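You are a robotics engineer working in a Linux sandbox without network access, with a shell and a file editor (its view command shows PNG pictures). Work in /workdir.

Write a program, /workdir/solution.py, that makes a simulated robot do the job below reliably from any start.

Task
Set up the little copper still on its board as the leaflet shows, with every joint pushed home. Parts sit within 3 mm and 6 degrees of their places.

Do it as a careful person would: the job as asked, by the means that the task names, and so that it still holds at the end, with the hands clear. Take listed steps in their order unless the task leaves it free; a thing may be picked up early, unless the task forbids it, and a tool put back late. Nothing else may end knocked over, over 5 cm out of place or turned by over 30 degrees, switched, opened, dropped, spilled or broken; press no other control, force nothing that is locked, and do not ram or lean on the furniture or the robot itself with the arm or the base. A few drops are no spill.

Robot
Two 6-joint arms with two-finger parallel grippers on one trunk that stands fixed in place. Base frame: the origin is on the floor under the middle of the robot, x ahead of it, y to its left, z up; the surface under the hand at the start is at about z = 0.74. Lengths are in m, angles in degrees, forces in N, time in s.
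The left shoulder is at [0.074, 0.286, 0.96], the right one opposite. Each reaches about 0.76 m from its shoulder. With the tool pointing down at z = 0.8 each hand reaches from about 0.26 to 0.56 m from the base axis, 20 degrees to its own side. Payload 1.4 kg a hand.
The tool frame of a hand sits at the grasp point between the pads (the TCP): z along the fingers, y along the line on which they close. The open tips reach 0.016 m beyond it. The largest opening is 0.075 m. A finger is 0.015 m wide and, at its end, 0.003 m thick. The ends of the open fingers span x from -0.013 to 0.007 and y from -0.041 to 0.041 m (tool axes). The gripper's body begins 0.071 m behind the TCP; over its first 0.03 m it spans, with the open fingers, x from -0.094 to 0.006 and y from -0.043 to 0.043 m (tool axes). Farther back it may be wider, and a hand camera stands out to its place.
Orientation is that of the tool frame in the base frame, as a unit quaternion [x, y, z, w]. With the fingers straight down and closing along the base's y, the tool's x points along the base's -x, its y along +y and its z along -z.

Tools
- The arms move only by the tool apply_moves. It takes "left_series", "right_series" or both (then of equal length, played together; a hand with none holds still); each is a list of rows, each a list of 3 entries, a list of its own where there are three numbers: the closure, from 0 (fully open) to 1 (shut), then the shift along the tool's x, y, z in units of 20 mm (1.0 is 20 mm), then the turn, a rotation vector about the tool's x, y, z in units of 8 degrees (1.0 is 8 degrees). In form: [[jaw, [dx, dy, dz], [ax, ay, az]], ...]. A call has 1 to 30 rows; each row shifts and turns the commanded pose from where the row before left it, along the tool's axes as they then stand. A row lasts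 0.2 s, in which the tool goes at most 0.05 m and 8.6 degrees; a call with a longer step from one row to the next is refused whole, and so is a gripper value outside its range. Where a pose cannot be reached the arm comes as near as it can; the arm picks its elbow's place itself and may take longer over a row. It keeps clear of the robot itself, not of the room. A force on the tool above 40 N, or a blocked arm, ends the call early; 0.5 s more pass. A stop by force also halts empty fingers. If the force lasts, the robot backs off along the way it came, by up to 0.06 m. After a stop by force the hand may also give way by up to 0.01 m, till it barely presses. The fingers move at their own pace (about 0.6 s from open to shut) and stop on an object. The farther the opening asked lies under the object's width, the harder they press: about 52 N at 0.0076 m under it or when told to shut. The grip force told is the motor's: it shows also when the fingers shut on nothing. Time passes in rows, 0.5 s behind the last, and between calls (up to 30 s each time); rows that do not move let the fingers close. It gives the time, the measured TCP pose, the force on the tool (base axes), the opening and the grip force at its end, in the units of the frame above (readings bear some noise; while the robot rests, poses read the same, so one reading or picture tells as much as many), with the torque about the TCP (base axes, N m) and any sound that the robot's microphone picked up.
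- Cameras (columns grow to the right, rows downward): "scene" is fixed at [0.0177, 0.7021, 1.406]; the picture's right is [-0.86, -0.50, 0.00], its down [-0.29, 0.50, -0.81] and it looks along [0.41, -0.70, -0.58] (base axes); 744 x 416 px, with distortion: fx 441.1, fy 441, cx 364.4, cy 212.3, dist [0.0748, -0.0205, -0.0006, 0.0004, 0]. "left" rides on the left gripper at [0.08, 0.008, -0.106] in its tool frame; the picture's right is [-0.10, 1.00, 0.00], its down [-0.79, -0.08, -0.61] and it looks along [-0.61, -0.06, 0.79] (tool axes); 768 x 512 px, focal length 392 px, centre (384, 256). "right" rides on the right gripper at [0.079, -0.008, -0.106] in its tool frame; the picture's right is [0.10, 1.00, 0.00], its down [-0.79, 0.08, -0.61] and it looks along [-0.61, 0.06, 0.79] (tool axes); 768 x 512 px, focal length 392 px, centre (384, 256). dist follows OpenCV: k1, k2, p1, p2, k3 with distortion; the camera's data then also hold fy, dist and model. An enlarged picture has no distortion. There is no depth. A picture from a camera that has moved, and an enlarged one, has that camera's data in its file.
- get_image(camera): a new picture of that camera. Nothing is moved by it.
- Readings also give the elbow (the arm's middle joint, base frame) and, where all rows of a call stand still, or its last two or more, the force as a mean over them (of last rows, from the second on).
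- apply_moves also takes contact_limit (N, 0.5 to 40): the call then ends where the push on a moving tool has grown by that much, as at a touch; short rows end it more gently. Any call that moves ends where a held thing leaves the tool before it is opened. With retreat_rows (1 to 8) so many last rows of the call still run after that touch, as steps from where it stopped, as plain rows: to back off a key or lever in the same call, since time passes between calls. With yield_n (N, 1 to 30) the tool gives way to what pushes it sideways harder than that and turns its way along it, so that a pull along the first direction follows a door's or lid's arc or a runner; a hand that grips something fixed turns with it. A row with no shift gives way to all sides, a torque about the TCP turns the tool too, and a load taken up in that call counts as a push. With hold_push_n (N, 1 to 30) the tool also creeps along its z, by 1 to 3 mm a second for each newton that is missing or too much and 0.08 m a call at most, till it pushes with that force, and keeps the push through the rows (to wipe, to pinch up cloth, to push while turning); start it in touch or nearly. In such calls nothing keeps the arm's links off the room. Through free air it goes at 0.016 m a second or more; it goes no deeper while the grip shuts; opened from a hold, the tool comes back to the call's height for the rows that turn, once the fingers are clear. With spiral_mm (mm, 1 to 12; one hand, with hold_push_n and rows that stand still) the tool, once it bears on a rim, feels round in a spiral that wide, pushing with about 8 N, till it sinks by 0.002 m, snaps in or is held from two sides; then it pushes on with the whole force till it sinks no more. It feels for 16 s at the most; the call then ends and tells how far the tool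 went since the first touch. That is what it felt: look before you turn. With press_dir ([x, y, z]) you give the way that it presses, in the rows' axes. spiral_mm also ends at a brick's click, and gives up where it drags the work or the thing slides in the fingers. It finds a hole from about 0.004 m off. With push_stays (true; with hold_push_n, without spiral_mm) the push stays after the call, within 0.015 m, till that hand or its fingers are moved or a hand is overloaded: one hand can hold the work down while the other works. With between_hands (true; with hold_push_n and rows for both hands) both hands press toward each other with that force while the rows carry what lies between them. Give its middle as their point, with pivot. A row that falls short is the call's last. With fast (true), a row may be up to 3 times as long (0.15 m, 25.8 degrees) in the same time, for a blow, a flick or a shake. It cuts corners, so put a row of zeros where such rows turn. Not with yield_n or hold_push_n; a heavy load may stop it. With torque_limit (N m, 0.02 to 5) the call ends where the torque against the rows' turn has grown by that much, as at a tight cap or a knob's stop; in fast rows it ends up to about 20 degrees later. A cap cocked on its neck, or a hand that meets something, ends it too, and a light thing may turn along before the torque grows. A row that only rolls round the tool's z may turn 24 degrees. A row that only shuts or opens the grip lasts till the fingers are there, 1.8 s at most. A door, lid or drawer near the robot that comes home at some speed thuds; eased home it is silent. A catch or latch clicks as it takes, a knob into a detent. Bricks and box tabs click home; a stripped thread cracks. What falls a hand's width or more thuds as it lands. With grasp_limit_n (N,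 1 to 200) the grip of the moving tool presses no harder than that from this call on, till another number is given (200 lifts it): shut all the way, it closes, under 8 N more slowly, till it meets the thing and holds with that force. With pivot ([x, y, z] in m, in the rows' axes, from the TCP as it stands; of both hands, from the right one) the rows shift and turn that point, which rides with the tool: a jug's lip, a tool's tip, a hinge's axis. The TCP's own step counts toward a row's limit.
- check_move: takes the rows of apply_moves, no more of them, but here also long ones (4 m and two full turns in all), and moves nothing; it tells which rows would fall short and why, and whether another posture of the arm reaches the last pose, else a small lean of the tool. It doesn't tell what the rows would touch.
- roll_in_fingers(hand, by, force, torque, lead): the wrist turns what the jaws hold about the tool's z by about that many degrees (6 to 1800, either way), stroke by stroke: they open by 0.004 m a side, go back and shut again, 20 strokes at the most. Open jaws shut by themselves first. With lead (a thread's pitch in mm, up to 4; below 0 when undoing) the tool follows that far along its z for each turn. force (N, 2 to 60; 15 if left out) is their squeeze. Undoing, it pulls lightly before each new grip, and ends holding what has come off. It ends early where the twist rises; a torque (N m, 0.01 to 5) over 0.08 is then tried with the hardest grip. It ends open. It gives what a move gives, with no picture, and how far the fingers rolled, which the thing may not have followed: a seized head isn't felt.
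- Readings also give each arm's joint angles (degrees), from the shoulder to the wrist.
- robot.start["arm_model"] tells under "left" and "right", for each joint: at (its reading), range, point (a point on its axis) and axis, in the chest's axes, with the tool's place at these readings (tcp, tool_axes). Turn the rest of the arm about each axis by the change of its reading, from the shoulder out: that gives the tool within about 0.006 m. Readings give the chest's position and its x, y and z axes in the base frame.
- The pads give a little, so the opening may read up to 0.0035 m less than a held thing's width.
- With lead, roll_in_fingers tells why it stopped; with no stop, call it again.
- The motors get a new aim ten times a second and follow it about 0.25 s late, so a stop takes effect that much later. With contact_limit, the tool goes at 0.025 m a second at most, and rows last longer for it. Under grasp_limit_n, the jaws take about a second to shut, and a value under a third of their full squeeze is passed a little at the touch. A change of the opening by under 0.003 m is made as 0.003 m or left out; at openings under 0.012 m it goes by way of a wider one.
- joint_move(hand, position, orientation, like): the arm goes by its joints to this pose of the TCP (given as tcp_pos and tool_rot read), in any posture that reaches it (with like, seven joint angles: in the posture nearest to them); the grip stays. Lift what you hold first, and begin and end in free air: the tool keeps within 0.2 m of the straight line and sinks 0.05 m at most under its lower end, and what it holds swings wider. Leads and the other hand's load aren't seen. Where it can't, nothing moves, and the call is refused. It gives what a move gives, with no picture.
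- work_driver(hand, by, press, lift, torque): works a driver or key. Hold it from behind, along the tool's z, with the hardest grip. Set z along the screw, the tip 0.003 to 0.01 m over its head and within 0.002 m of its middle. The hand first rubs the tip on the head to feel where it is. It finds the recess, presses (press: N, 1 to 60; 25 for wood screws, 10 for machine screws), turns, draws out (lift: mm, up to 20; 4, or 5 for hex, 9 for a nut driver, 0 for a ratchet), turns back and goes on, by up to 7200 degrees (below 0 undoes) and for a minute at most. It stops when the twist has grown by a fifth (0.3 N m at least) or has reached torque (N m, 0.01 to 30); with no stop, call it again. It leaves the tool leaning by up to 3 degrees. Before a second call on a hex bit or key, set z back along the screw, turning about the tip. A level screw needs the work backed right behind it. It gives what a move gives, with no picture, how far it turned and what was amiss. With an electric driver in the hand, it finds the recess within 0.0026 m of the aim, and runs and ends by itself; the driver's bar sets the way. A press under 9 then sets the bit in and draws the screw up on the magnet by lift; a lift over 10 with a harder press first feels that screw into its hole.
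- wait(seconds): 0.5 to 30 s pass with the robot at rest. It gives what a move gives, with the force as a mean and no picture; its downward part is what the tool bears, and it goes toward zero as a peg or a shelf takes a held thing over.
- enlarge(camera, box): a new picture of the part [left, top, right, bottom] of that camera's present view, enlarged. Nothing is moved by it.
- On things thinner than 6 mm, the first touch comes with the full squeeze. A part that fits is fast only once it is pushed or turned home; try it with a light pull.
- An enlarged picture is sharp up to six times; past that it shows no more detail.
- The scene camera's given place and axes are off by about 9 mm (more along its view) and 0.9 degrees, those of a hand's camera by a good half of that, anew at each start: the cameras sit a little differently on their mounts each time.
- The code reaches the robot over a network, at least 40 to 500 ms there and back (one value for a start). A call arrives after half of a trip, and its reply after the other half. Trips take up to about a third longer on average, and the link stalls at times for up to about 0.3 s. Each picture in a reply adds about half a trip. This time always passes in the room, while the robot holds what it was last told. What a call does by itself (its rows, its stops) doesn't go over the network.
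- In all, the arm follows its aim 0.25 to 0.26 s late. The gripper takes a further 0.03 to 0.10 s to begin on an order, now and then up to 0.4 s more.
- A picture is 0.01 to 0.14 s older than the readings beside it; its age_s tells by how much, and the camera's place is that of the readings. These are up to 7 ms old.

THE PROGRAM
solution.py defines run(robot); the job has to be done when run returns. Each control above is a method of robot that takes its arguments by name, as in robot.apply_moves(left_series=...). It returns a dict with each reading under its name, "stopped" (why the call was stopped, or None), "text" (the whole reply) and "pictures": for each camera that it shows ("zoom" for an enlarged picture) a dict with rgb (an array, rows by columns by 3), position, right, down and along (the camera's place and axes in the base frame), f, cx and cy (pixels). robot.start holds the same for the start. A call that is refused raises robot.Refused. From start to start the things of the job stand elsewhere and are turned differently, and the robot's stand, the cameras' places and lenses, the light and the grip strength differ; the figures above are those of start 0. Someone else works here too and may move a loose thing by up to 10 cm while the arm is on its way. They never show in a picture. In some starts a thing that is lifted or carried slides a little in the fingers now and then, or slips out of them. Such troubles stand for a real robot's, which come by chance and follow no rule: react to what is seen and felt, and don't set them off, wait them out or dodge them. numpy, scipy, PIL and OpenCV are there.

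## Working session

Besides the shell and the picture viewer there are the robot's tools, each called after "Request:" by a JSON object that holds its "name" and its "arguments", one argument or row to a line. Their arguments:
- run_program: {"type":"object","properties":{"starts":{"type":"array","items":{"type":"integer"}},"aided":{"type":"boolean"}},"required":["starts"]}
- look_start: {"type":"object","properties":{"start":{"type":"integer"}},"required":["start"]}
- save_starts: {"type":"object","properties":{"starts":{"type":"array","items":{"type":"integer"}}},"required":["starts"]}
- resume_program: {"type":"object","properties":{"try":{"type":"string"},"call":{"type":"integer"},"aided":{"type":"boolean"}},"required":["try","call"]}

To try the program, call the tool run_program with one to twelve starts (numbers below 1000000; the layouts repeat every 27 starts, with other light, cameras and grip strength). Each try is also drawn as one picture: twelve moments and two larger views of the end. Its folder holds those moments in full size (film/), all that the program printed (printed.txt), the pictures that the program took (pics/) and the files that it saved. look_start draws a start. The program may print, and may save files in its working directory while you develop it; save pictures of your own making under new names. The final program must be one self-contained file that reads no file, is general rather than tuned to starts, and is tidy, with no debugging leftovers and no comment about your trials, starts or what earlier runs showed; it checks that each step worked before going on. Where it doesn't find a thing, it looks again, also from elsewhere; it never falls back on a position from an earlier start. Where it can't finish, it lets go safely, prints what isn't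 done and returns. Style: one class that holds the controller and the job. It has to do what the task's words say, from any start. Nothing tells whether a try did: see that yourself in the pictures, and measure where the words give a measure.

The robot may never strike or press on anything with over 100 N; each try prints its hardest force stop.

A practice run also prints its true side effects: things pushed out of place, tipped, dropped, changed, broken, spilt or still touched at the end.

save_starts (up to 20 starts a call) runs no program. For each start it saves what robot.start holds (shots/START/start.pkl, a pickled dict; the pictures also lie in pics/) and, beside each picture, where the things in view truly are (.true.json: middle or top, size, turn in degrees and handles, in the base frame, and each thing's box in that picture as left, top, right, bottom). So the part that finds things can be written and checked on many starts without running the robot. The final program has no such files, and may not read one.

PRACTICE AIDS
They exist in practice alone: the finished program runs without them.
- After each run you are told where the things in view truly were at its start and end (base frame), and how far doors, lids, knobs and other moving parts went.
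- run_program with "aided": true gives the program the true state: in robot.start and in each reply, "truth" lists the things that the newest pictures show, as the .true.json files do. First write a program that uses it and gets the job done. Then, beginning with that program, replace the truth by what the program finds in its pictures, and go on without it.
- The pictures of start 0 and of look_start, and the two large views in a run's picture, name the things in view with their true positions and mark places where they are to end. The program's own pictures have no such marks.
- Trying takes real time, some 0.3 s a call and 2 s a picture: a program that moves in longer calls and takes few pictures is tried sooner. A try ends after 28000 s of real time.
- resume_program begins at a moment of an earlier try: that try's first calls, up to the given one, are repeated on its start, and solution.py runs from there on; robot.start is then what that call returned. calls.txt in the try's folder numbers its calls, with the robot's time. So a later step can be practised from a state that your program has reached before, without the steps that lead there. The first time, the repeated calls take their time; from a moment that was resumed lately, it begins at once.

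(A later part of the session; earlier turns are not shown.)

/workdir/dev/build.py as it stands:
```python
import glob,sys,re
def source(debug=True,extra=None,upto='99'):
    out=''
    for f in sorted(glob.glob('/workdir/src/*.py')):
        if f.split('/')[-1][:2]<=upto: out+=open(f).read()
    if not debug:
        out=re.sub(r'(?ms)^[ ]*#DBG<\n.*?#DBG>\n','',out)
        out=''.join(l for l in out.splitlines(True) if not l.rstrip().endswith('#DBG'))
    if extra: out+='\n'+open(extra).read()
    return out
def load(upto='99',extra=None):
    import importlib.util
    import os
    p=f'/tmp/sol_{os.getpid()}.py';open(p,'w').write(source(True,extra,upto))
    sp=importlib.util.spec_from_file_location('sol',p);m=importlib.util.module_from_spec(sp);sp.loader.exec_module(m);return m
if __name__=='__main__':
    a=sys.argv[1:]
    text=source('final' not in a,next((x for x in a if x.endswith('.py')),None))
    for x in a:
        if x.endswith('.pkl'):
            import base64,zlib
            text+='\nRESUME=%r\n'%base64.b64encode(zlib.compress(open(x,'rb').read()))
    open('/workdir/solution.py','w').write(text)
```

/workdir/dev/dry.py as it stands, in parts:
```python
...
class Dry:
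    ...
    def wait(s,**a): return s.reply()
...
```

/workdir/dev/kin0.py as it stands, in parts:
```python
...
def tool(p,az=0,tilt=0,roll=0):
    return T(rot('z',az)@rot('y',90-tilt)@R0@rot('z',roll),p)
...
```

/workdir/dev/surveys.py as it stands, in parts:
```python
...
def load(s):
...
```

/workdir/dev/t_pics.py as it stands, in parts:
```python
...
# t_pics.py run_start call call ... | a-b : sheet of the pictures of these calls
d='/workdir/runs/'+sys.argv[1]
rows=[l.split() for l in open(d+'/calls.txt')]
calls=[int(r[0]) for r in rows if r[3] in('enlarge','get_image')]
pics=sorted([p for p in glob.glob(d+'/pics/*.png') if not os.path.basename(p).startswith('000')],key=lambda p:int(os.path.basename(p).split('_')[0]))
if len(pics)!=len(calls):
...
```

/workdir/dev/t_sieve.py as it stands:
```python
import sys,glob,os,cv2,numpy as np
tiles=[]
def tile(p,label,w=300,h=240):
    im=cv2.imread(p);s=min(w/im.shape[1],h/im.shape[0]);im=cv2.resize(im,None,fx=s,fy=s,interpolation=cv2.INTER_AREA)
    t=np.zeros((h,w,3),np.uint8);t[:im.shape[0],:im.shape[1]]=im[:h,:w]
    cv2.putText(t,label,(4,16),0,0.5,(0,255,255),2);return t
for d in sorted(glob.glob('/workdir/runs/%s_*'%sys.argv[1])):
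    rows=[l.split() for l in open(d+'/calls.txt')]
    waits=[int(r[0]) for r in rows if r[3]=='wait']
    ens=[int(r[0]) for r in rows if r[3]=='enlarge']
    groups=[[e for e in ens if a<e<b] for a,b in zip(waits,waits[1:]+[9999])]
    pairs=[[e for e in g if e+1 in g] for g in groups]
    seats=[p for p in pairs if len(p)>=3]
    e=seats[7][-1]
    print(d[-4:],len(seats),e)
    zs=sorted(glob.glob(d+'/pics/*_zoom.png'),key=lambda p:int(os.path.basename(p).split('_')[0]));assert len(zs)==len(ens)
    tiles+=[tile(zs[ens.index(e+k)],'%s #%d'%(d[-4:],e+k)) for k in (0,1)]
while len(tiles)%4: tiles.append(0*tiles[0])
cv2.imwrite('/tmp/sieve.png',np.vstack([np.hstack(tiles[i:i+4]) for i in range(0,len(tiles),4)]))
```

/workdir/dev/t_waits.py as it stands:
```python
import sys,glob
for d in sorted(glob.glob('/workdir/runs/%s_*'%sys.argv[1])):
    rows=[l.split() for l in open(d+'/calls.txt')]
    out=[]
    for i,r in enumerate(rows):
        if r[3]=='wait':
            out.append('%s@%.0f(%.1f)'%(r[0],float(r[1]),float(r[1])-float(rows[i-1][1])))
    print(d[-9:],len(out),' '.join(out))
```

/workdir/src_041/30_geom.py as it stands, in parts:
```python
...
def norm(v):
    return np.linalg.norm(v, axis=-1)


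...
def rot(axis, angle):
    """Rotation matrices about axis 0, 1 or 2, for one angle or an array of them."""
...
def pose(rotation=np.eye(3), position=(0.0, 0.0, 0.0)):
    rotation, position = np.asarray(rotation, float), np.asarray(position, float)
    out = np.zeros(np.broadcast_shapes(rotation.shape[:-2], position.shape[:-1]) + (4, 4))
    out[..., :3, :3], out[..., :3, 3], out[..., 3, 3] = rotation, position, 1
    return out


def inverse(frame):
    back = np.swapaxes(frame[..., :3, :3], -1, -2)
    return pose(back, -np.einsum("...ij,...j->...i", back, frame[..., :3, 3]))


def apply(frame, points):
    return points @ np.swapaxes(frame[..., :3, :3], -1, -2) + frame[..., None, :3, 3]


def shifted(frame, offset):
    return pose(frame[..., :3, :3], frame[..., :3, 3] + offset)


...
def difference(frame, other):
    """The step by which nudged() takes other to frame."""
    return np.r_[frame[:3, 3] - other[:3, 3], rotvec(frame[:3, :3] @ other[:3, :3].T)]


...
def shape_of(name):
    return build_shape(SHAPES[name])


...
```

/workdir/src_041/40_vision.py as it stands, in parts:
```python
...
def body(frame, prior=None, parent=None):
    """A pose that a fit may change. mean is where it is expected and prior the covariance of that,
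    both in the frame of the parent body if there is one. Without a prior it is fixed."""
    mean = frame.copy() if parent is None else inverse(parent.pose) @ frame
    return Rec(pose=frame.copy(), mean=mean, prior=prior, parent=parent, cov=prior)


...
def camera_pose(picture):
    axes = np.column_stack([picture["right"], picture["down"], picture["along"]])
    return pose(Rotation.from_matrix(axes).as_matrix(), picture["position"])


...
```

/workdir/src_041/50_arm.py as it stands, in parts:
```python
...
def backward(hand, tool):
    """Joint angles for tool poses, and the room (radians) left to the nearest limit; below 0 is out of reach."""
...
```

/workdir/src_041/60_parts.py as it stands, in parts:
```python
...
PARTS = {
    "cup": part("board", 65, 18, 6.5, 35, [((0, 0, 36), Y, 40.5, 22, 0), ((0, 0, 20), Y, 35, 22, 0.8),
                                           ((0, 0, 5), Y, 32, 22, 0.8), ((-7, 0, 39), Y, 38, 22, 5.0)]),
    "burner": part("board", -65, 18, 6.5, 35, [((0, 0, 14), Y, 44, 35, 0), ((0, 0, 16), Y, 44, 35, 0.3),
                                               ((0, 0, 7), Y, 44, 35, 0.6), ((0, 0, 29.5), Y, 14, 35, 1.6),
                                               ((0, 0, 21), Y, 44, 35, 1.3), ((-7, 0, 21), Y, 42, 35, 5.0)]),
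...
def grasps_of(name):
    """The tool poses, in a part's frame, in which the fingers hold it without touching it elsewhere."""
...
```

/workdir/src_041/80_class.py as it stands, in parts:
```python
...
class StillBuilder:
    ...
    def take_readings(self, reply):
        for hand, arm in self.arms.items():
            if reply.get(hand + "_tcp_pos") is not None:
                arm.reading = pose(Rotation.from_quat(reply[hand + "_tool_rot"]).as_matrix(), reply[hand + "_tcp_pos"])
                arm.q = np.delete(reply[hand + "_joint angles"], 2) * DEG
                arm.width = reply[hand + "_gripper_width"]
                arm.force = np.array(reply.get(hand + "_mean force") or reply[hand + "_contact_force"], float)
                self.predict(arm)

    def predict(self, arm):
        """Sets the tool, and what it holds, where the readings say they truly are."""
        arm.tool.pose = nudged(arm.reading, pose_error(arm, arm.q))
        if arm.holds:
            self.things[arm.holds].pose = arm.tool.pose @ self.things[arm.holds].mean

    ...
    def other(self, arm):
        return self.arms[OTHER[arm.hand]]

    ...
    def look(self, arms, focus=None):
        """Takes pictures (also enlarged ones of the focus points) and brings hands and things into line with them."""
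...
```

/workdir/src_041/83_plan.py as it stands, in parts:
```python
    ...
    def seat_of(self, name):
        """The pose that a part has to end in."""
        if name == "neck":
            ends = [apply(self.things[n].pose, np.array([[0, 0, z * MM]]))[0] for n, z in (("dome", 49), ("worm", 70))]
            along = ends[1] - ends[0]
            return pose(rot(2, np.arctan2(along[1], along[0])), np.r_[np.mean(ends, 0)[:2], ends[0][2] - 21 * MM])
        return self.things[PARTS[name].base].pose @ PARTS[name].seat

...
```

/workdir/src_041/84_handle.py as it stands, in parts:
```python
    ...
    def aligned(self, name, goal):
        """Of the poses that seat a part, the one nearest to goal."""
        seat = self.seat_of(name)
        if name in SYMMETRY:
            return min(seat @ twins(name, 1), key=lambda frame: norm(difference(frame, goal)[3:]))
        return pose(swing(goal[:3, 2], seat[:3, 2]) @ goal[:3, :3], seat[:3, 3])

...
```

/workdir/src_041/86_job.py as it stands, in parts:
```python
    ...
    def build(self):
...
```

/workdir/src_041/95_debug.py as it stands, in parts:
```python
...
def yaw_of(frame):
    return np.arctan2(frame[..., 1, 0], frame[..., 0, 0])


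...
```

```bash
cd /workdir; cat > dev/t_end2.py <<'EOF'
import sys,numpy as np
# start: board x y yaw | burner furnace boiler dome cup stand tub worm neck thermometer as x y (heights compared by eye) | neck yaw, stand yaw
X=[-65]*4+[65]*4+[0,-43.2];N='burner furnace boiler dome cup stand tub worm neck thermometer'.split()
for line in sys.stdin:
    s,b,p,t=line.split('|');bx,by,yaw=map(float,b.split());p=np.array(p.split(),float).reshape(-1,2);ny,sy=map(float,t.split())
    off=np.linalg.norm(p-np.array([bx,by])-np.outer(X,[np.cos(np.radians(yaw)),np.sin(np.radians(yaw))]),axis=1)
    print(s,'worst %.1f (%s)'%(np.nanmax(off),N[np.nanargmax(off)]),'turn',max(abs((ny-yaw+180)%360-180),abs((sy-yaw+90)%180-90)))
EOF
python3 dev/t_end2.py <<'EOF'
8011|398 -66 43|350 -111 351 -111 351 -111 351 -111 446 -22 446 -22 445 -22 446 -22 399 -66 367 -96|43 -137
8012|392 12 0|nan nan 328 12 328 12 327 12 457 11 457 12 456 12 457 13 393 13 349 12|0 -1
8013|409 -43 -160|470 -21 469 -21 470 -20 470 -20 348 -65 349 -66 349 -65 349 -66 409 -43 450 -28|-160 21
8014|539 -19 -8|nan nan 474 -10 475 -10 475 -10 603 -28 603 -28 604 -28 604 -28 540 -19 497 -13|-8 171
8015|441 -42 -95|446 23 446 23 447 23 446 23 435 -106 435 -106 435 -106 435 -105 441 -42 444 2|-95 85
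8016|508 -34 21|447 -58 448 -59 448 -58 448 -58 569 -11 569 -11 569 -11 569 -11 509 -34 468 -50|21 -158
8017|412 -158 170|476 -170 475 -169 475 -170 475 -170 347 -147 348 -147 348 -146 348 -146 411 -159 453 -167|169 -10
8018|387 -35 -88|385 30 384 31 384 30 383 30 390 -99 390 -100 390 -100 389 -100 386 -36 384 7|-87 92
8019|425 -42 -87|422 23 422 23 422 23 421 23 429 -107 429 -106 430 -106 429 -107 425 -42 423 1|-87 93
8020|342 -170 -160|403 -148 403 -147 403 -148 403 -148 282 -193 282 -193 281 -194 281 -194 342 -171 383 -155|-160 21
EOF
python3 dev/t_waits.py 044; python3 dev/t_sieve.py 044
```

```text
8011 worst 1.0 (neck) turn 0.0
8012 worst 1.4 (neck) turn 1.0
8013 worst 1.3 (stand) turn 1.0
8014 worst 1.0 (neck) turn 1.0
8015 worst 1.8 (worm) turn 0.0
8016 worst 1.8 (furnace) turn 1.0
8017 worst 2.2 (thermometer) turn 1.0
8018 worst 1.9 (thermometer) turn 1.0
8019 worst 1.8 (tub) turn 0.0
8020 worst 1.8 (tub) turn 1.0
start8011 11 58@150(1.3) 123@260(1.3) 184@355(1.3) 247@455(1.3) 316@564(1.3) 383@665(1.3) 441@756(1.3) 504@855(1.4) 569@960(1.4) 630@1084(1.3) 692@1187(1.3)
start8012 12 61@144(1.2) 126@247(1.2) 184@330(1.2) 252@430(1.2) 349@560(1.2) 411@643(1.2) 475@732(1.2) 540@827(1.2) 599@911(1.2) 654@1014(1.4) 670@1052(1.2) 735@1152(1.2)
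start8013 13 65@142(1.1) 118@219(1.1) 120@222(1.5) 154@281(1.0) 212@361(1.1) 274@442(1.1) 332@514(1.1) 398@592(1.1) 456@665(1.0) 513@744(1.1) 581@825(1.0) 642@910(1.1) 697@994(1.1)
start8014 14 63@159(1.4) 153@294(3.7) 212@404(1.3) 271@496(1.3) 329@589(1.3) 389@686(1.3) 460@795(1.3) 520@888(1.3) 580@989(1.4) 642@1089(2.1) 678@1163(1.3) 747@1289(1.3) 765@1334(1.3) 835@1447(1.3)
start8015 13 66@156(1.2) 126@252(1.3) 189@345(1.2) 259@453(1.3) 324@552(1.2) 394@651(1.3) 398@659(1.8) 437@725(1.3) 501@819(1.2) 560@914(1.3) 622@1004(1.3) 690@1119(1.2) 757@1219(1.3)
start8016 12 60@143(1.2) 131@247(1.2) 189@328(1.2) 250@420(1.2) 312@510(1.2) 376@594(1.2) 446@694(1.2) 504@786(1.2) 562@872(1.2) 622@976(1.2) 637@1010(1.2) 700@1107(1.2)
start8017 11 59@151(1.3) 116@242(1.2) 192@359(1.2) 254@459(1.3) 321@561(1.3) 386@654(1.3) 475@781(1.2) 537@881(1.3) 597@969(1.2) 656@1076(1.3) 745@1209(1.3)
start8018 14 62@153(1.3) 144@291(1.2) 146@295(1.7) 183@361(1.2) 245@446(1.3) 302@536(1.2) 359@616(1.3) 411@685(2.1) 449@754(1.2) 509@840(1.2) 568@938(1.2) 634@1034(1.2) 692@1135(1.2) 750@1226(1.2)
start8019 16 63@157(1.3) 119@250(1.3) 140@310(1.2) 195@401(1.4) 256@505(1.3) 321@599(1.3) 382@692(1.3) 386@700(1.9) 416@760(1.3) 420@769(1.8) 457@843(1.3) 511@926(1.3) 569@1026(1.3) 638@1133(1.3) 697@1241(1.4) 760@1340(1.3)
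start8020 11 62@134(1.1) 115@212(1.0) 172@282(1.0) 232@364(1.0) 289@434(1.0) 351@505(1.1) 411@575(1.0) 476@655(1.0) 546@744(1.1) 605@831(1.1) 666@907(1.1)
8011 11 552
8012 11 584
8013 11 570
8014 12 566
8015 11 608
8016 11 552
8017 11 584
8018 11 617
8019 11 624
8020 11 532
```

View /tmp/sieve.png

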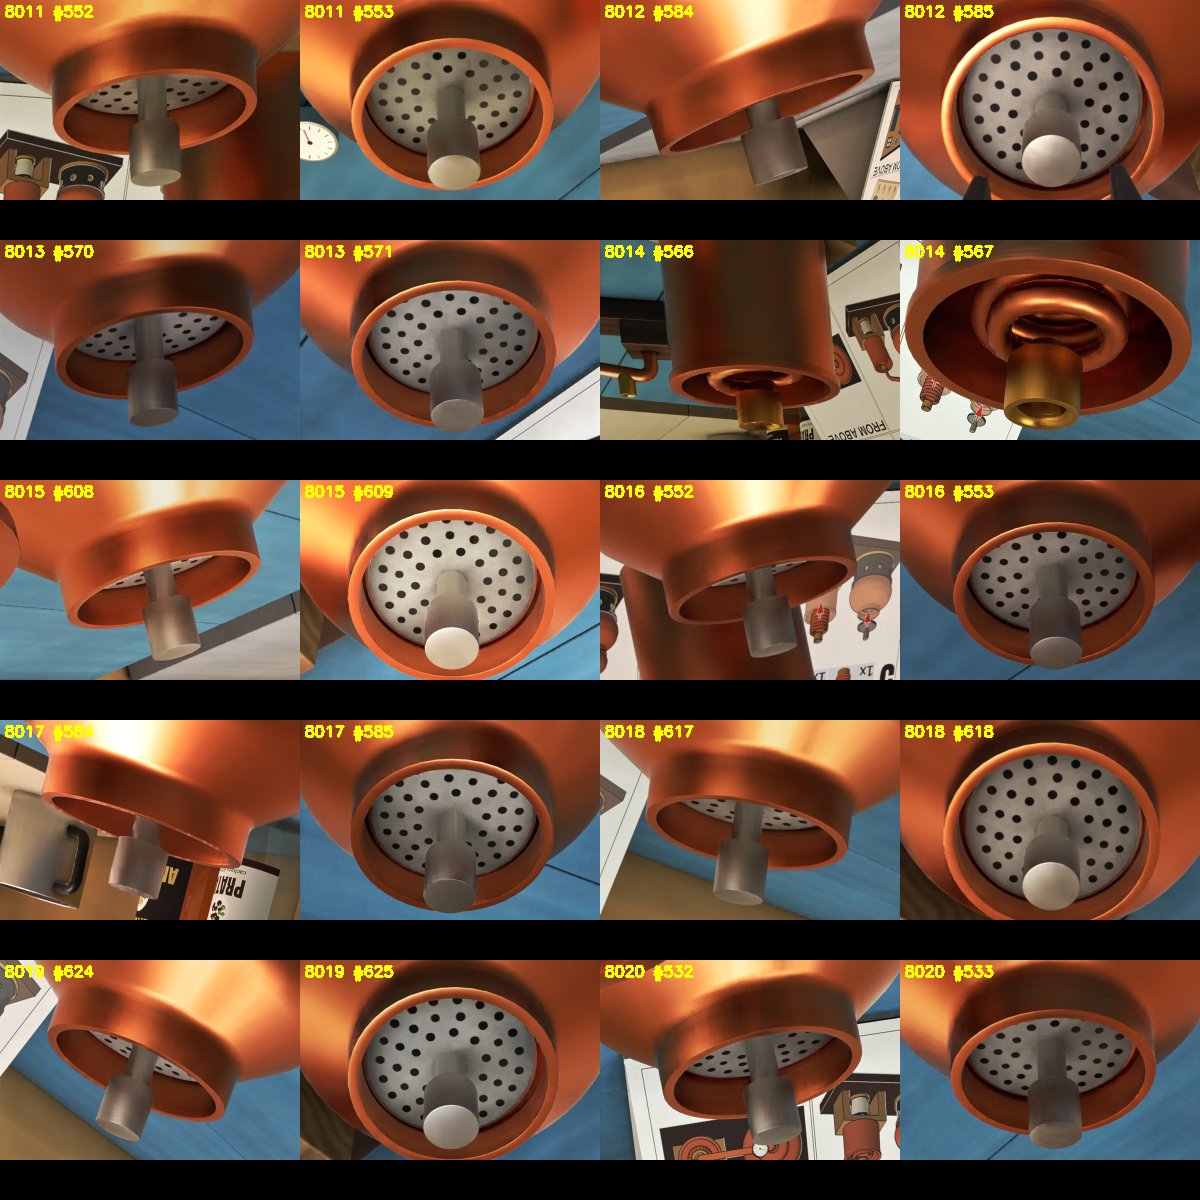

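```bash
cd /workdir; awk '$1>=63 && $1<=272 && $4!="apply_moves" {printf "%s:%s ", $1, substr($4,1,1)}' runs/044_start8014/calls.txt; echo; awk '$1>=620 && $1<=680 && $4!="apply_moves" {printf "%s:%s ", $1, substr($4,1,1)}' runs/044_start8014/calls.txt; echo;  awk '$1>=160 && $1<=185 && $4!="apply_moves" {printf "%s:%s ", $1, substr($4,1,1)}' runs/044_start8012/calls.txt; python3 dev/t_pics.py 044_start8014 $(awk '$1>=63 && $1<=212 && $4=="enlarge" {printf "%s ", $1}' runs/044_start8014/calls.txt)
```

```text
63:w 65:g 71:g 72:g 73:e 74:e 84:g 85:g 86:e 87:e 100:g 101:g 102:e 103:e 108:g 109:g 110:e 111:e 125:g 126:g 127:e 128:e 133:g 134:g 135:e 136:e 149:g 150:g 151:e 152:e 153:w 163:g 164:g 165:e 166:e 175:g 176:g 177:e 178:e 188:g 189:g 190:e 191:e 194:g 195:g 196:e 197:e 204:g 208:g 212:w 214:g 221:g 222:g 223:e 224:e 234:g 235:g 236:e 237:e 250:g 251:g 252:e 253:e 256:g 257:g 258:e 259:e 264:g 267:g 271:w 
627:g 628:g 629:e 630:e 633:g 634:g 635:e 636:e 641:g 642:w 646:g 649:g 652:g 656:g 657:e 660:g 661:e 664:g 665:e 669:g 672:g 678:w 680:g 
162:g 163:g 164:e 165:e 168:g 169:g 170:e 171:e 175:g 178:g 184:w [73, 74, 86, 87, 102, 103, 110, 111, 127, 128, 135, 136, 151, 152, 165, 166, 177, 178, 190, 191, 196, 197]
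```

View /tmp/pics.png

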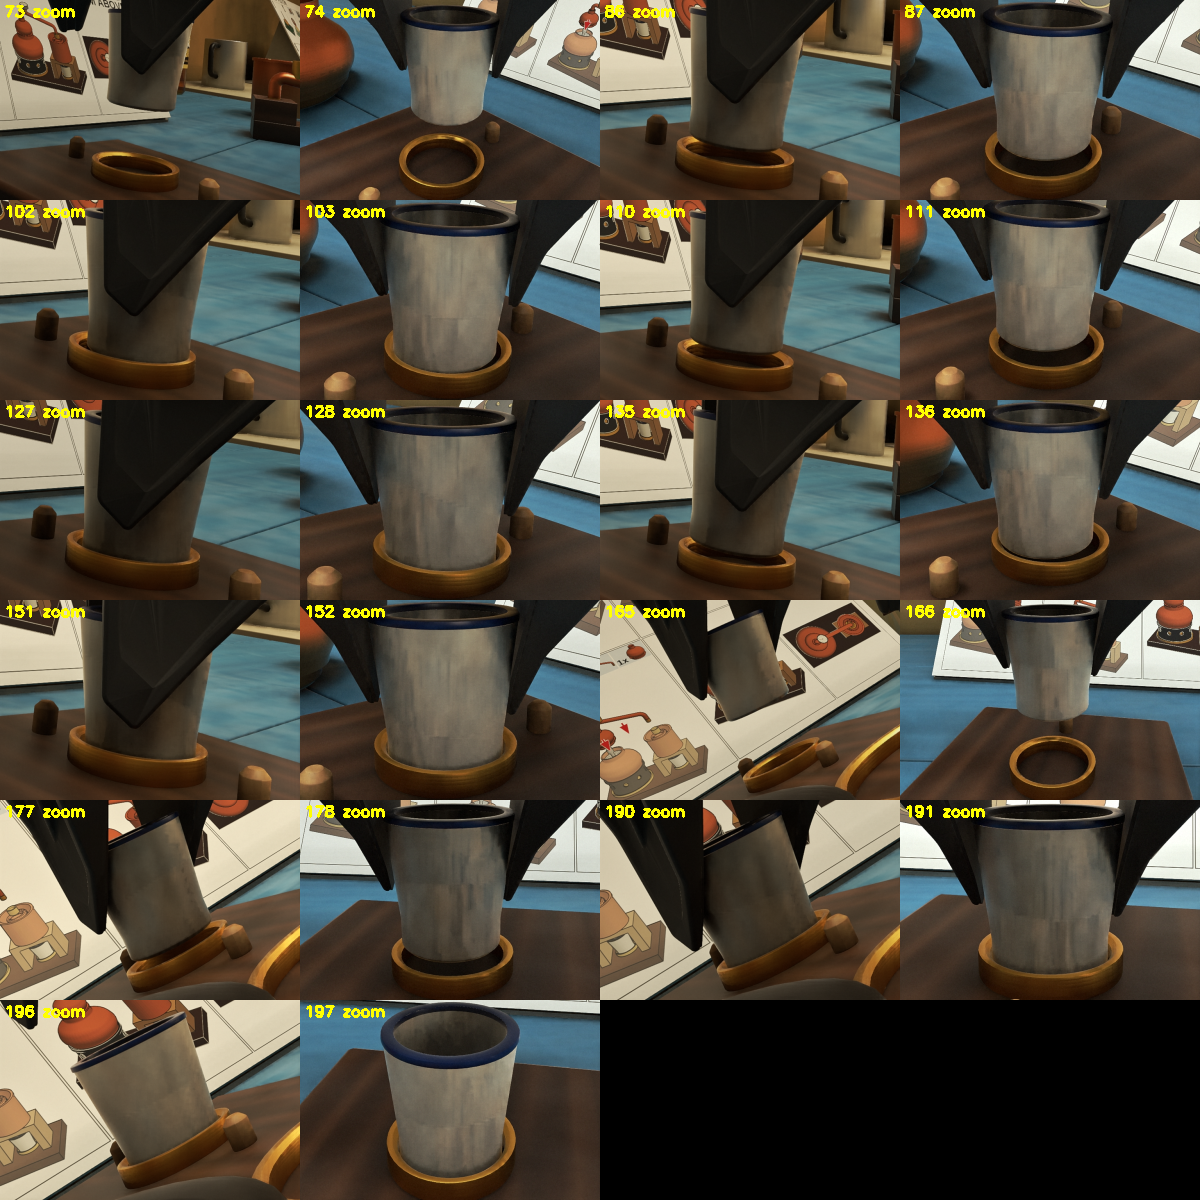

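```bash
cd /workdir; grep -n "def dbg_truth" -A22 src/95_debug.py; cat > solution.py <<'EOF'
import numpy as np
def run(robot):
    r = robot.wait(seconds=0.5)
    for h in ("left", "right"):
        print(h, np.round(r[h + "_tcp_pos"], 4), r[h + "_joint angles"], r.get(h + "_mean force"), r[h + "_gripper_width"], r[h + "_moment"])
    for h in ("left", "right"):
        t = robot.get_image(camera=h).get("truth")
        for x in (t if isinstance(t, list) else t.values() if t else []):
            s = str(x)
            if "cup" in s[:60] or "board" in s[:60]:
                print(h, s[:420])
EOF
```

```text
60:def dbg_truth(B, name):
61-    t, b = D.truth.get(name), D.truth.get("board")
62-    if not t or not b:
63-        return ""
64-    rel = rot(2, -b["yaw"] * DEG) @ (np.array(t["centre"]) - b["centre"]) * 1000
65-    est = ""
66-    if name in B.things:
67-        c = apply(inverse(B.things["board"].pose) @ B.things[name].pose, shape_of(name).middle[None])[0] * 1000
68-        est = " est %s lean %.1f" % (c[:2], lean_of(B.things[name].pose) / DEG)
69-    return "TRUE(%d) %s rel %s z %s tilt %s yaw %s%s" % (t["call"], name, rel[:2], (np.array(t["foot_top_z"]) - .74) * 1000, t["tilt"], t["yaw"], est)
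70-
71-
72-def dbg_look(B, arms, views, things, support):
73-    D.looks += 1
74-    text = " ".join("%s:%.0f/%.2f" % (n[:4], *backing(support, n)) for n in things if backing(support, n)[0] > 20)
75-    log("look %d" % D.looks, [a.hand for a in arms], text)
76-    for a in arms:
77-        d = difference(a.tool.pose, a.tool.mean)
78-        log("     ", a.hand, "surprise", d[:3] * 1000, d[3:] / DEG, "F", a.force, "w %.1f" % (a.width * 1000))
79-        if a.holds:
80-            th = B.things[a.holds]
81-            d = difference(inverse(a.tool.pose) @ th.pose, th.mean)
82-            log("      grip change", d[:3] * 1000, d[3:] / DEG, "sd", np.sqrt(np.diag(th.cov))[:3] * 1000, np.sqrt(np.diag(th.cov))[3:] / DEG, dbg_truth(B, a.holds))
```

Request:
{"name": "resume_program", "arguments": {
  "try": "044_start8014",
  "call": 152,
  "aided": true
}}

```text
start 8014: the program ran to its end; ended at 293 s after 3 calls; force stops 0; side effects: yd still cup is still touched; picture: runs/045_start8014/film.png
truly, at the start (base frame, m): still board middle [0.538, -0.019, 0.754], turned -8.0 degrees; spirit burner middle [0.329, 0.038, 0.758], turned 33.0 degrees; iron furnace middle [0.45, 0.14, 0.766], turned 88.0 degrees; copper boiler middle [0.615, 0.146, 0.778], turned -1.0 degrees; herb sieve middle [0.44, 0.472, 0.756], turned 91.0 degrees; copper dome middle [0.411, 0.322, 0.77], turned 124.0 degrees; tasting cup middle [0.487, -0.531, 0.761], turned 29.0 degrees; tub stand middle [0.428, -0.306, 0.772], turned 96.0 degrees; cooling tub middle [0.664, -0.517, 0.778], turned 103.0 degrees; copper worm middle [0.516, -0.17, 0.781], turned -138.0 degrees; swan neck middle [0.567, -0.37, 0.782], turned -159.0 degrees; thermometer middle [0.37,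 -0.476, 0.752], turned -63.0 degrees; thermometer holder middle [0.43, -0.425, 0.749], turned -90.0 degrees; pipe holder middle [0.567, -0.37, 0.759], turned -159.0 degrees
truly, at the end (base frame, m): still board middle [0.538, -0.019, 0.754], turned -8.0 degrees; iron furnace middle [0.45, 0.14, 0.766], turned 88.0 degrees; copper boiler middle [0.615, 0.146, 0.778], turned -1.0 degrees; herb sieve middle [0.44, 0.472, 0.756], turned 91.0 degrees; copper dome middle [0.411, 0.322, 0.77], turned 124.0 degrees; tasting cup middle [0.602, -0.028, 0.779], turned 88.0 degrees; tub stand middle [0.428, -0.306, 0.772], turned 96.0 degrees; cooling tub middle [0.664, -0.517, 0.778], turned 103.0 degrees; copper worm middle [0.516, -0.17, 0.781], turned -138.0 degrees; swan neck middle [0.567, -0.37, 0.782], turned -159.0 degrees; leaflet middle [0.84, -0.114, 0.873], turned -97.0 degrees; pipe holder middle [0.567, -0.37, 0.759], turned -159.0 degrees; thermometer holder middle [0.43, -0.425, 0.749], turned -90.0 degrees
left [0.5635 0.0782 0.8387] [14.6, 42.3, 0.0, 97.7, -11.7, 56.1, -7.5] [0.03, 0.04, -0.41] 0.0 [-0.01, 0.05, -0.02]
right [ 0.6035 -0.0208  0.7948] [25.1, 63.4, 0.0, 55.8, 23.2, 79.5, -9.9] [3.11, 1.73, 1.49] 0.037 [0.03, -0.02, -0.02]
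left {'name': 'still board', 'centre': [0.538, -0.019, 0.754], 'size': [0.256, 0.124, 0.028], 'yaw': -8.0, 'tilt': 0, 'foot_top_z': [0.74, 0.768]}
left {'name': 'tasting cup', 'centre': [0.602, -0.028, 0.78], 'size': [0.04, 0.04, 0.042], 'yaw': 88.0, 'tilt': 2, 'foot_top_z': [0.757, 0.802]}
right {'name': 'still board', 'centre': [0.538, -0.019, 0.754], 'size': [0.256, 0.124, 0.028], 'yaw': -8.0, 'tilt': 0, 'foot_top_z': [0.74, 0.768]}
right {'name': 'tasting cup', 'centre': [0.602, -0.028, 0.779], 'size': [0.04, 0.04, 0.042], 'yaw': 88.0, 'tilt': 2, 'foot_top_z': [0.758, 0.801]}
```

```bash
cd /workdir; cat > /tmp/x_cup.py <<'EOF'
StillBuilder.next_part = lambda self: None if "cup" in self.seated else "cup"
StillBuilder.inspect = lambda self: None
EOF
python3 dev/build.py /tmp/x_cup.py; sed -n 1,58p src/95_debug.py | cut -c1-170 | grep -n "draw\|tape" | head
```

```text
5:D = Rec(calls=0, truth={}, t=0, looks=0, tape=[], quiet=False, draw=True, t0=time.time(), pics=0, push=[])
31:        D.tape.append((control, {k: v for k, v in arguments.items() if "series" not in k},
39:def dbg_draw(view, things, scale=1.0):
```

Request:
{"name": "run_program", "arguments": {
  "starts": [8014],
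  "aided": true
}}

```text
start 8014: the program ran to its end; ended at 269 s after 131 calls; force stops 0; side effects: none; picture: runs/046_start8014/film.png
truly, at the start (base frame, m): still board middle [0.538, -0.019, 0.754], turned -8.0 degrees; spirit burner middle [0.329, 0.038, 0.758], turned 33.0 degrees; iron furnace middle [0.45, 0.14, 0.766], turned 88.0 degrees; copper boiler middle [0.615, 0.146, 0.778], turned -1.0 degrees; herb sieve middle [0.44, 0.472, 0.756], turned 91.0 degrees; copper dome middle [0.411, 0.322, 0.77], turned 124.0 degrees; tasting cup middle [0.487, -0.531, 0.761], turned 29.0 degrees; tub stand middle [0.428, -0.306, 0.772], turned 96.0 degrees; cooling tub middle [0.664, -0.517, 0.778], turned 103.0 degrees; copper worm middle [0.516, -0.17, 0.781], turned -138.0 degrees; swan neck middle [0.567, -0.37, 0.782], turned -159.0 degrees; thermometer middle [0.37, -0.476, 0.752], turned -63.0 degrees; thermometer holder middle [0.43, -0.425, 0.749], turned -90.0 degrees; pipe holder middle [0.567, -0.37, 0.759], turned -159.0 degrees
truly, at the end (base frame, m): still board middle [0.538, -0.019, 0.754], turned -8.0 degrees; spirit burner middle [0.329, 0.038, 0.758], turned 33.0 degrees; iron furnace middle [0.45, 0.14, 0.766], turned 88.0 degrees; copper boiler middle [0.615, 0.146, 0.778], turned -1.0 degrees; herb sieve middle [0.44, 0.472, 0.756], turned 91.0 degrees; copper dome middle [0.411, 0.322, 0.77], turned 124.0 degrees; tasting cup middle [0.603, -0.028, 0.779], turned 82.0 degrees; tub stand middle [0.428, -0.306, 0.772], turned 96.0 degrees; cooling tub middle [0.664, -0.517, 0.778], turned 103.0 degrees; copper worm middle [0.516, -0.17, 0.781], turned -138.0 degrees; swan neck middle [0.567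, -0.37, 0.782], turned -159.0 degrees; thermometer middle [0.37, -0.476, 0.752], turned -63.0 degrees; thermometer holder middle [0.43, -0.425, 0.749], turned -90.0 degrees
Not done: burner, stand, furnace, tub, boiler, worm, sieve, dome, neck, thermometer not in place.
```

```bash
cd /workdir; python3 dev/build.py final; grep -A60 "===== cup" runs/046_start8014/log.txt | grep -E "plan|line up|touch|pressed|seen|released|grip change|in hand|look|stopped" | sed -E 's/ +/ /g' | cut -c1-260 | tail -32
```

```text
[50 107s] plan cup right seat cost 0.37 grasp [ 0. 0. 36.] w 40 pad [-6. 0. -0.] tilt 35 q [-29. 41. 103. 0. 91. 1.] -> [26. 63. 55. 26. 86. -6.] goal [ 0.6 -0.03 0.76] lean 0
[53 143s] look 1 ['right'] tub:242/0.84 cup:889/0.55 pipe:59/0.64
[56 147s] look 2 ['right'] tub:157/0.83 cup:939/0.81
[64 160s] look 3 ['right'] tub:318/0.80 cup:697/0.85
[64 160s] grip change [ 0.41 -0.03 -0.82] [ 0.09 0.9 -0.05] sd [0.2 0.12 0.27] [1.48 0.24 2.04] TRUE(64) cup rel [ 17.78 -514.53] z [34. 76.] tilt 1 yaw 29.0 est [ 21.76 -517.33] lean 1.5
[64 160s] plan cup right seat cost 0.31 grasp [ 0. 0. 36.] w 40 pad [-7.12 0.04 0.12] tilt 34 q [-29. 36. 101. 8. 91. 1.] -> [27. 62. 58. 24. 92. 3.] goal [ 0.6 -0.03 0.76] lean 0
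[74 185s] look 4 ['left', 'right'] boar:5098/0.66 stan:481/0.85 boil:1236/0.64 tub:32/0.90 worm:312/0.68 cup:2522/0.75 pipe:658/0.95 neck:205/0.97
[74 185s] grip change [-0.32 -0.01 0.07] [ 0.13 -0.74 -0.01] sd [0.1 0.06 0.13] [1.44 0.12 2.06] TRUE(74) cup rel [65.76 -0.86] z [48. 91.] tilt 1 yaw 82.0 est [66.59 -0.6 ] lean 0.7
[74 185s] line up cup h 35 miss [-1.67 0.74 2.88] [0.04 0.71 0.21]
[81 193s] in hand cup 0.58/2505 0.58/2505 0.58/2512 0.58/2524 0.58/2511 0.45/2495 0.58/2498 0.58/2505 0.26/3270 [ 0.13 -0. -0.24 -0.02 -0.11 0.02]
[81 193s] look 5 ['left', 'right'] boar:5084/0.67 stan:481/0.87 boil:1268/0.64 worm:345/0.60 cup:2505/0.57 pipe:639/0.96 neck:220/0.96
[81 193s] grip change [ 0.14 -0. -0.23] [-0.01 -0.11 0.01] sd [0.11 0.06 0.13] [1.44 0.13 2.08] TRUE(81) cup rel [63.64 -0.14] z [52. 94.] tilt 0 yaw 82.0 est [62.21 -0.95] lean 0.6
[81 193s] line up cup h 35 miss [2.52 0.51 1.78] [ 0.17 -0.45 0.04]
[88 201s] look 6 ['left', 'right'] boar:5142/0.71 stan:481/0.89 boil:1272/0.68 tub:57/0.81 worm:314/0.63 cup:2430/0.74 pipe:751/0.93 neck:297/0.89
[88 201s] grip change [ 0.02 -0.02 0.03] [ 0.06 0.07 -0.01] sd [0.09 0.06 0.11] [1.45 0.12 2.09] TRUE(88) cup rel [66.33 2.25] z [55. 97.] tilt 0 yaw 82.0 est [66.11 1.73] lean 0.2
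[88 201s] line up cup h 35 miss [-1.29 -0.98 -1.08] [ 0.08 -0. 0.02]
[96 210s] look 7 ['left', 'right'] boar:5125/0.70 stan:481/0.87 boil:1276/0.65 tub:47/0.92 worm:365/0.60 cup:2456/0.74 pipe:709/0.94 neck:246/0.96
[96 210s] grip change [-0.13 0.01 0.11] [ 0.03 -0.05 0.04] sd [0.09 0.06 0.12] [1.46 0.12 2.1 ] TRUE(96) cup rel [64.63 -0.01] z [52. 95.] tilt 0 yaw 82.0 est [64.66 0.43] lean 0.3
[96 210s] line up cup h 35 miss [ 0.44 -0.18 -0.32] [ 0.1 0.02 -0.04]
[108 226s] look 8 ['left', 'right'] boar:4267/0.66 stan:273/0.86 boil:1041/0.71 worm:302/0.64 cup:2540/0.73 pipe:120/0.95 neck:59/0.92
[108 226s] grip change [-0.23 0.03 0.08] [-0.11 -0.24 0.06] sd [0.09 0.06 0.1 ] [1.46 0.11 2.12] TRUE(108) cup rel [65.62 0.13] z [30. 72.] tilt 0 yaw 82.0 est [64.64 -0.77] lean 0.1
[108 226s] line up cup h 10 miss [-0.05 0.61 0.39] [-0.21 0.15 0.25]
[112 236s] touch off [-0.55 0.36 -1.05] [-0.37 0.21 0.19] [-0.1 -0.3 0.2]
[115 242s] pressed [-1.3 0.4 4.4] [ 0.7 0.2 -1.2 0.06 -0.1 -0.11]
[123 247s] look 9 ['left', 'right'] boar:4058/0.82 stan:196/0.84 boil:1020/0.73 worm:302/0.64 cup:1787/0.83 pipe:51/0.88 neck:29/0.84
[123 247s] grip change [ 0.12 0.06 -0.22] [-0.04 0.56 0.03] sd [0.11 0.09 0.12] [0.73 0.12 1.03] TRUE(123) cup rel [65.62 0.13] z [18. 61.] tilt 1 yaw 82.0 est [65.92 0.29] lean 0.7
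[123 247s] seen off [0.76 0.01 0.58] [-0.41 0.5 0.03]
[129 254s] look 10 ['left', 'right'] boar:4102/0.79 stan:481/0.88 boil:1098/0.73 worm:302/0.66 cup:3738/0.83 pipe:131/0.96 neck:80/0.97
[129 254s] released off [0.79 0.12 0.18] [0.3 0.06 0.04] TRUE(129) cup rel [65.62 0.13] z [18. 60.] tilt 0 yaw 82.0 est [65.8 0.12] lean 0.2
```

```bash
cd /workdir; sed -n 1,37p src/95_debug.py | cut -c1-200; sed -n 98,141p src/95_debug.py | cut -c1-200; cat runs/044_start8014/pics/100_*.json | head -c 700; grep -n "def camera_pose" -A4 src/40_vision.py; grep -n "def swing" -A5 src/30_geom.py
```

```text
#DBG<
import os, pickle, time, traceback
np.set_printoptions(precision=2, suppress=True, linewidth=200)
NAMES = {'still board': 'board', 'spirit burner': 'burner', 'iron furnace': 'furnace', 'copper boiler': 'boiler', 'herb sieve': 'sieve', 'copper dome': 'dome', 'tasting cup': 'cup', 'tub stand': 'stan
D = Rec(calls=0, truth={}, t=0, looks=0, tape=[], quiet=False, draw=True, t0=time.time(), pics=0, push=[])


def yaw_of(frame):
    return np.arctan2(frame[..., 1, 0], frame[..., 0, 0])


def lean_of(frame):
    return np.arccos(np.clip(frame[..., 2, 2], -1, 1))


def log(*a):
    line = "[%d %.0fs] " % (D.calls, D.t) + " ".join(str(np.array(x)) if isinstance(x, (list, tuple)) and x and isinstance(x[0], float) else str(x) for x in a)
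    if D.quiet:
        print(line)
    else:
        open("log.txt", "a").write(line + "\n")


def dbg_call(B, control, arguments, reply):
    D.calls += 1
    D.t = reply.get("t", D.t)
    for t in reply.get("truth") or []:
        if t["centre"][1] > -0.8 or t["name"] != "leaflet":
            D.truth[NAMES.get(t["name"], t["name"])] = dict(t, call=D.calls)
    if not D.quiet:
        D.tape.append((control, {k: v for k, v in arguments.items() if "series" not in k},
                       {**{k: v for k, v in reply.items() if k != "pictures"},
                        "pictures": {c: {k: v for k, v in p.items() if k != "rgb"} for c, p in (reply.get("pictures") or {}).items()}}))
    extra = [l for l in reply["text"].splitlines() if not l.startswith(("t:", "left_", "right_", "chest", "truth", "picture", "left joints", "right joints", "stops so far", "stopped in"))]
    if control in ("apply_moves", "wait") and (reply["stopped"] or extra):
        log("   call", control, {k: v for k, v in arguments.items() if "series" not in k}, "stopped:", (reply["stopped"] or "")[:110], "|", " / ".join(extra)[:400])


def dbg_examined(B, views, find):
    D.looks += 1
    log("examined", find.name, "%.2f/%.0f" % (find.support, find.length), "picture", D.looks, middle_of(find.name, find.pose) * 1000, "lean %.0f" % (lean_of(find.pose) / DEG), D.truth.get(find.name, {
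    if D.draw and views:
        dbg_tile([dbg_draw(v, {**B.known(), find.name: body(find.pose)}) for v in views[:6]], 2, "look%03d.jpg" % D.looks)


def dbg_survey(B, views):
    if D.draw:
        dbg_tile([dbg_draw(v, {**B.things, **{n: body(f) for n, f in B.bulk}}, 0.66) for v in views], 4, "survey.jpg")
    log("missing", [n for n in [*PARTS, *FIXTURES] if n not in B.things], "lost", B.lost)


def dbg_height(B, name, goal):
    d = difference(B.things[name].pose, B.aligned(name, goal))
    return "off %s %s" % (d[:3] * 1000, d[3:] / DEG)


def dbg_save(B, name):
    if not D.quiet:
        log("===== %s (resume at call %d)" % (name, D.calls))
        pickle.dump(({k: v for k, v in vars(B).items() if k != "robot"}, D.truth, D.calls, D.looks), open("state_%s.pkl" % name, "wb"))


def dbg_resume(B):
    if "RESUME" not in globals():
        return False
    import base64, zlib
    state, D.truth, D.calls, D.looks = pickle.loads(zlib.decompress(base64.b64decode(RESUME)))
    vars(B).update(state)
    return True


def dbg_run(B):
    try:
        B.work()
    except Exception:
        log(traceback.format_exc())
        print(traceback.format_exc()[-600:])
    print("; ".join(l.split("] ", 1)[1].strip()[8:90] for l in open("log.txt") if "TROUBLE" in l)[:700])
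    log("end; real %.0f s, cpu %.0f s" % (time.time() - D.t0, time.process_time()))
    pickle.dump((D.tape, {k: v for k, v in B.robot.start.items() if k != "pictures"}, {c: {k: v for k, v in p.items() if k != "rgb"} for c, p in B.robot.start["pictures"].items()}), open("tape.pkl", "
#DBG>
20:def camera_pose(picture):
21-    axes = np.column_stack([picture["right"], picture["down"], picture["along"]])
22-    return pose(Rotation.from_matrix(axes).as_matrix(), picture["position"])
23-
24-
72:def swing(a, b):
73-    """The smallest rotation that takes direction a to direction b."""
74-    axis = np.cross(a, b)
75-    return turn(unit(axis if norm(axis) > 1e-9 else np.roll(a, 1)) * np.arctan2(norm(axis), a @ b))
76-
77-cat: 'runs/044_start8014/pics/100_*.json': No such file or directory
```

```bash
cd /workdir/dev; cat > t_replay_final.py <<'EOF'
# replays seating looks of a final-build run with the state of a debug run of the same start
import sys,glob,os,json,pickle,cv2,numpy as np,build
from types import SimpleNamespace as Rec
m=build.load();m.D.quiet=True;m.D.draw=False
sys.modules['sol']=m
run,dbg,name,hand=sys.argv[1:5];looks=[a.split(':') for a in sys.argv[5:]]
d='/workdir/runs/'+run
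rows=[l.split() for l in open(d+'/calls.txt')]
calls=[int(r[0]) for r in rows if r[3] in('enlarge','get_image')]
pics=sorted([p for p in glob.glob(d+'/pics/*.png') if not os.path.basename(p).startswith('000')],key=lambda p:int(os.path.basename(p).split('_')[0]))
def pic(p):
    j=json.load(open(p[:-3]+'json'));j['rgb']=cv2.imread(p)[...,::-1].copy();return j
state=pickle.load(open('/workdir/runs/%s/state_%s.pkl'%(dbg,name),'rb'))[0]
tape,start,spics=pickle.load(open('/workdir/runs/%s/tape.pkl'%dbg,'rb'))
B=m.StillBuilder.__new__(m.StillBuilder);vars(B).update(state)
nominal={h:m.inverse(m.pose(m.Rotation.from_quat(start[h+'_tool_rot']).as_matrix(),start[h+'_tcp_pos']))@m.camera_pose(spics[h]) for h in m.SIDE}
queue=[]
def call(control,**a):
    p=queue.pop(0);return {'pictures':{'zoom' if control=='enlarge' else a['camera']:p}}
B.call=call;B.check_grips=lambda *a:None
arm=B.arms[hand];other=B.other(arm);other.width=0.0
g=min(m.grasps_of(name),key=lambda g:g.cost)
goal=None
for c,kind in looks:
    k=calls.index(int(c));queue[:]=[pic(p) for p in pics[k:k+4]]
    for a,p in zip((other,arm),queue):
        a.reading=m.camera_pose(p)@m.inverse(nominal[a.hand]);a.q=m.backward(a.hand,a.reading)[0];B.predict(a)
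    if goal is None:
        arm.width=g.width-0.001;arm.grasp=g
        seat=m.shifted(B.seat_of(name),m.PARTS[name].over*m.UP)
        seat[:3,:3]=m.rot(2,m.yaw_of(arm.tool.pose[:3,1][None].T@np.ones((1,3)))-np.pi/2)
        B.things[name]=m.body(seat,m.GRIP_DOUBT*9,arm.tool);arm.holds=name;goal=B.aligned(name,seat)
    if kind=='p': arm.bears=True;B.things[name].prior=m.GRIP_DOUBT/4
    B.look([other,arm],m.apply(B.things[name].pose,m.shape_of(name).coarse))
    off=m.difference(B.things[name].pose,B.aligned(name,goal))
    print('==>',c,kind,'off',off[:3]*1000,off[3:]/m.DEG)
    if kind!='p': goal=B.aligned(name,B.things[name].pose)
    arm.bears=False
EOF
python3 t_replay_final.py 044_start8014 046_start8014 cup right 71:l 71:l 84:l 100:p 108:l 125:p 133:l 149:p 2>&1 | grep -E "==>|in hand|look|Error|error" | sed -E 's/ +/ /g' | cut -c1-230
```

```text
[0 0s] look 1 ['left', 'right'] boar:5267/0.78 stan:308/0.72 boil:1587/0.73 tub:835/0.69 worm:297/0.63 cup:2472/0.78 pipe:626/0.86 neck:415/0.70
==> 71 l off [ 0.78 -1.08 32.43] [-0.05 -0.76 -0.73]
[0 0s] look 2 ['left', 'right'] boar:5268/0.78 stan:308/0.72 boil:1563/0.72 tub:835/0.68 worm:297/0.62 cup:2478/0.78 pipe:626/0.84 neck:415/0.70
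==> 71 l off [ 0.8 -1.06 32.4 ] [-0.09 -0.76 1.93]
[0 0s] look 3 ['left', 'right'] boar:4509/0.76 stan:308/0.68 boil:1362/0.69 tub:428/0.66 worm:292/0.63 cup:2573/0.73 pipe:412/0.85 neck:195/0.72
==> 84 l off [ 0.23 0.1 10.09] [-0.13 0.04 0.11]
[0 0s] look 4 ['left', 'right'] boar:4277/0.76 stan:307/0.69 boil:1180/0.64 tub:252/0.48 worm:291/0.58 cup:2253/0.78 pipe:256/0.81 neck:195/0.67
==> 100 p off [-1.85 -0.27 5.46] [-0.94 0.8 0.85]
[0 0s] look 5 ['left', 'right'] boar:4675/0.61 stan:308/0.69 boil:1415/0.67 tub:438/0.66 worm:290/0.61 cup:2330/0.70 pipe:418/0.83 neck:195/0.65
==> 108 l off [ 0.29 1.2 13.41] [-0.28 0.3 0.12]
[0 0s] in hand cup 0.55/1883 0.46/2011 0.86/1900 0.86/1911 0.85/1916 0.45/2212 0.85/1911 0.53/2418 0.53/2019 [-0.11 -1.09 -1.01 1.26 1.03 -0.86]
[0 0s] look 6 ['left', 'right'] boar:4288/0.75 stan:254/0.70 boil:1237/0.71 tub:251/0.51 worm:252/0.61 cup:1918/0.82 pipe:256/0.78 neck:195/0.70
==> 125 p off [-0.63 -0.2 1.49] [-0.94 -1.54 0.66]
[0 0s] look 7 ['left', 'right'] boar:4559/0.64 stan:308/0.68 boil:1226/0.63 tub:412/0.62 worm:246/0.66 cup:2579/0.70 pipe:404/0.81 neck:193/0.66
==> 133 l off [0.21 1.31 9.86] [ 0.54 -1.43 7.03]
[0 0s] in hand cup 0.49/1857 0.54/1951 0.55/1963 0.40/1773 0.42/1549 0.33/2248 0.49/1968 0.81/1903 0.58/1927 [ 1.17 -0.93 -1.98 5.72 1.91 5.11]
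[0 0s] look 8 ['left', 'right'] boar:4354/0.74 stan:308/0.68 boil:1154/0.61 tub:249/0.59 worm:206/0.66 cup:1911/0.82 pipe:256/0.79 neck:193/0.65
==> 149 p off [-0.47 -0.52 0.7 ] [-1.99 1.1 -7.21]
```

```bash
cd /workdir/dev; python3 t_replay_final.py 042_start8004 043_start8004 worm left 490:l 490:l 506:l 518:l 535:p 545:l 561:p 569:l 586:p 2>&1 | grep -E "==>|in hand|Error|error" | sed -E 's/ +/ /g' | cut -c1-230
```

```text
==> 490 l off [-2.5 1.13 87.87] [0.44 0.32 2.43]
==> 490 l off [-2.47 1.07 87.88] [ 0.44 0.3 -0.04]
==> 506 l off [ 0.51 0.22 89.17] [ 0.06 0.05 -0.3 ]
==> 518 l off [ 0.5 0.32 13.08] [ 0.25 -0.14 0.08]
==> 535 p off [-1.79 -0.32 13.05] [-0.45 -1.89 -0.57]
[0 0s] in hand worm 0.77/694 0.31/725 0.34/1038 0.29/1536 0.31/1516 0.33/874 0.25/1523 0.30/1455 0.22/1579 [ 0.45 -0.21 -0.7 0.07 0.55 -0.16]
==> 545 l off [ 0.95 -1.09 16.15] [-0.01 -0.04 -0.49]
==> 561 p off [ 0.38 -1.49 2.78] [-0.5 -0.51 -0.2 ]
==> 569 l off [ 0.3 -0.53 13.53] [0.08 0.79 0.16]
==> 586 p off [ 2.56 -3.09 3.57] [-0.91 -2.37 0.21]
```

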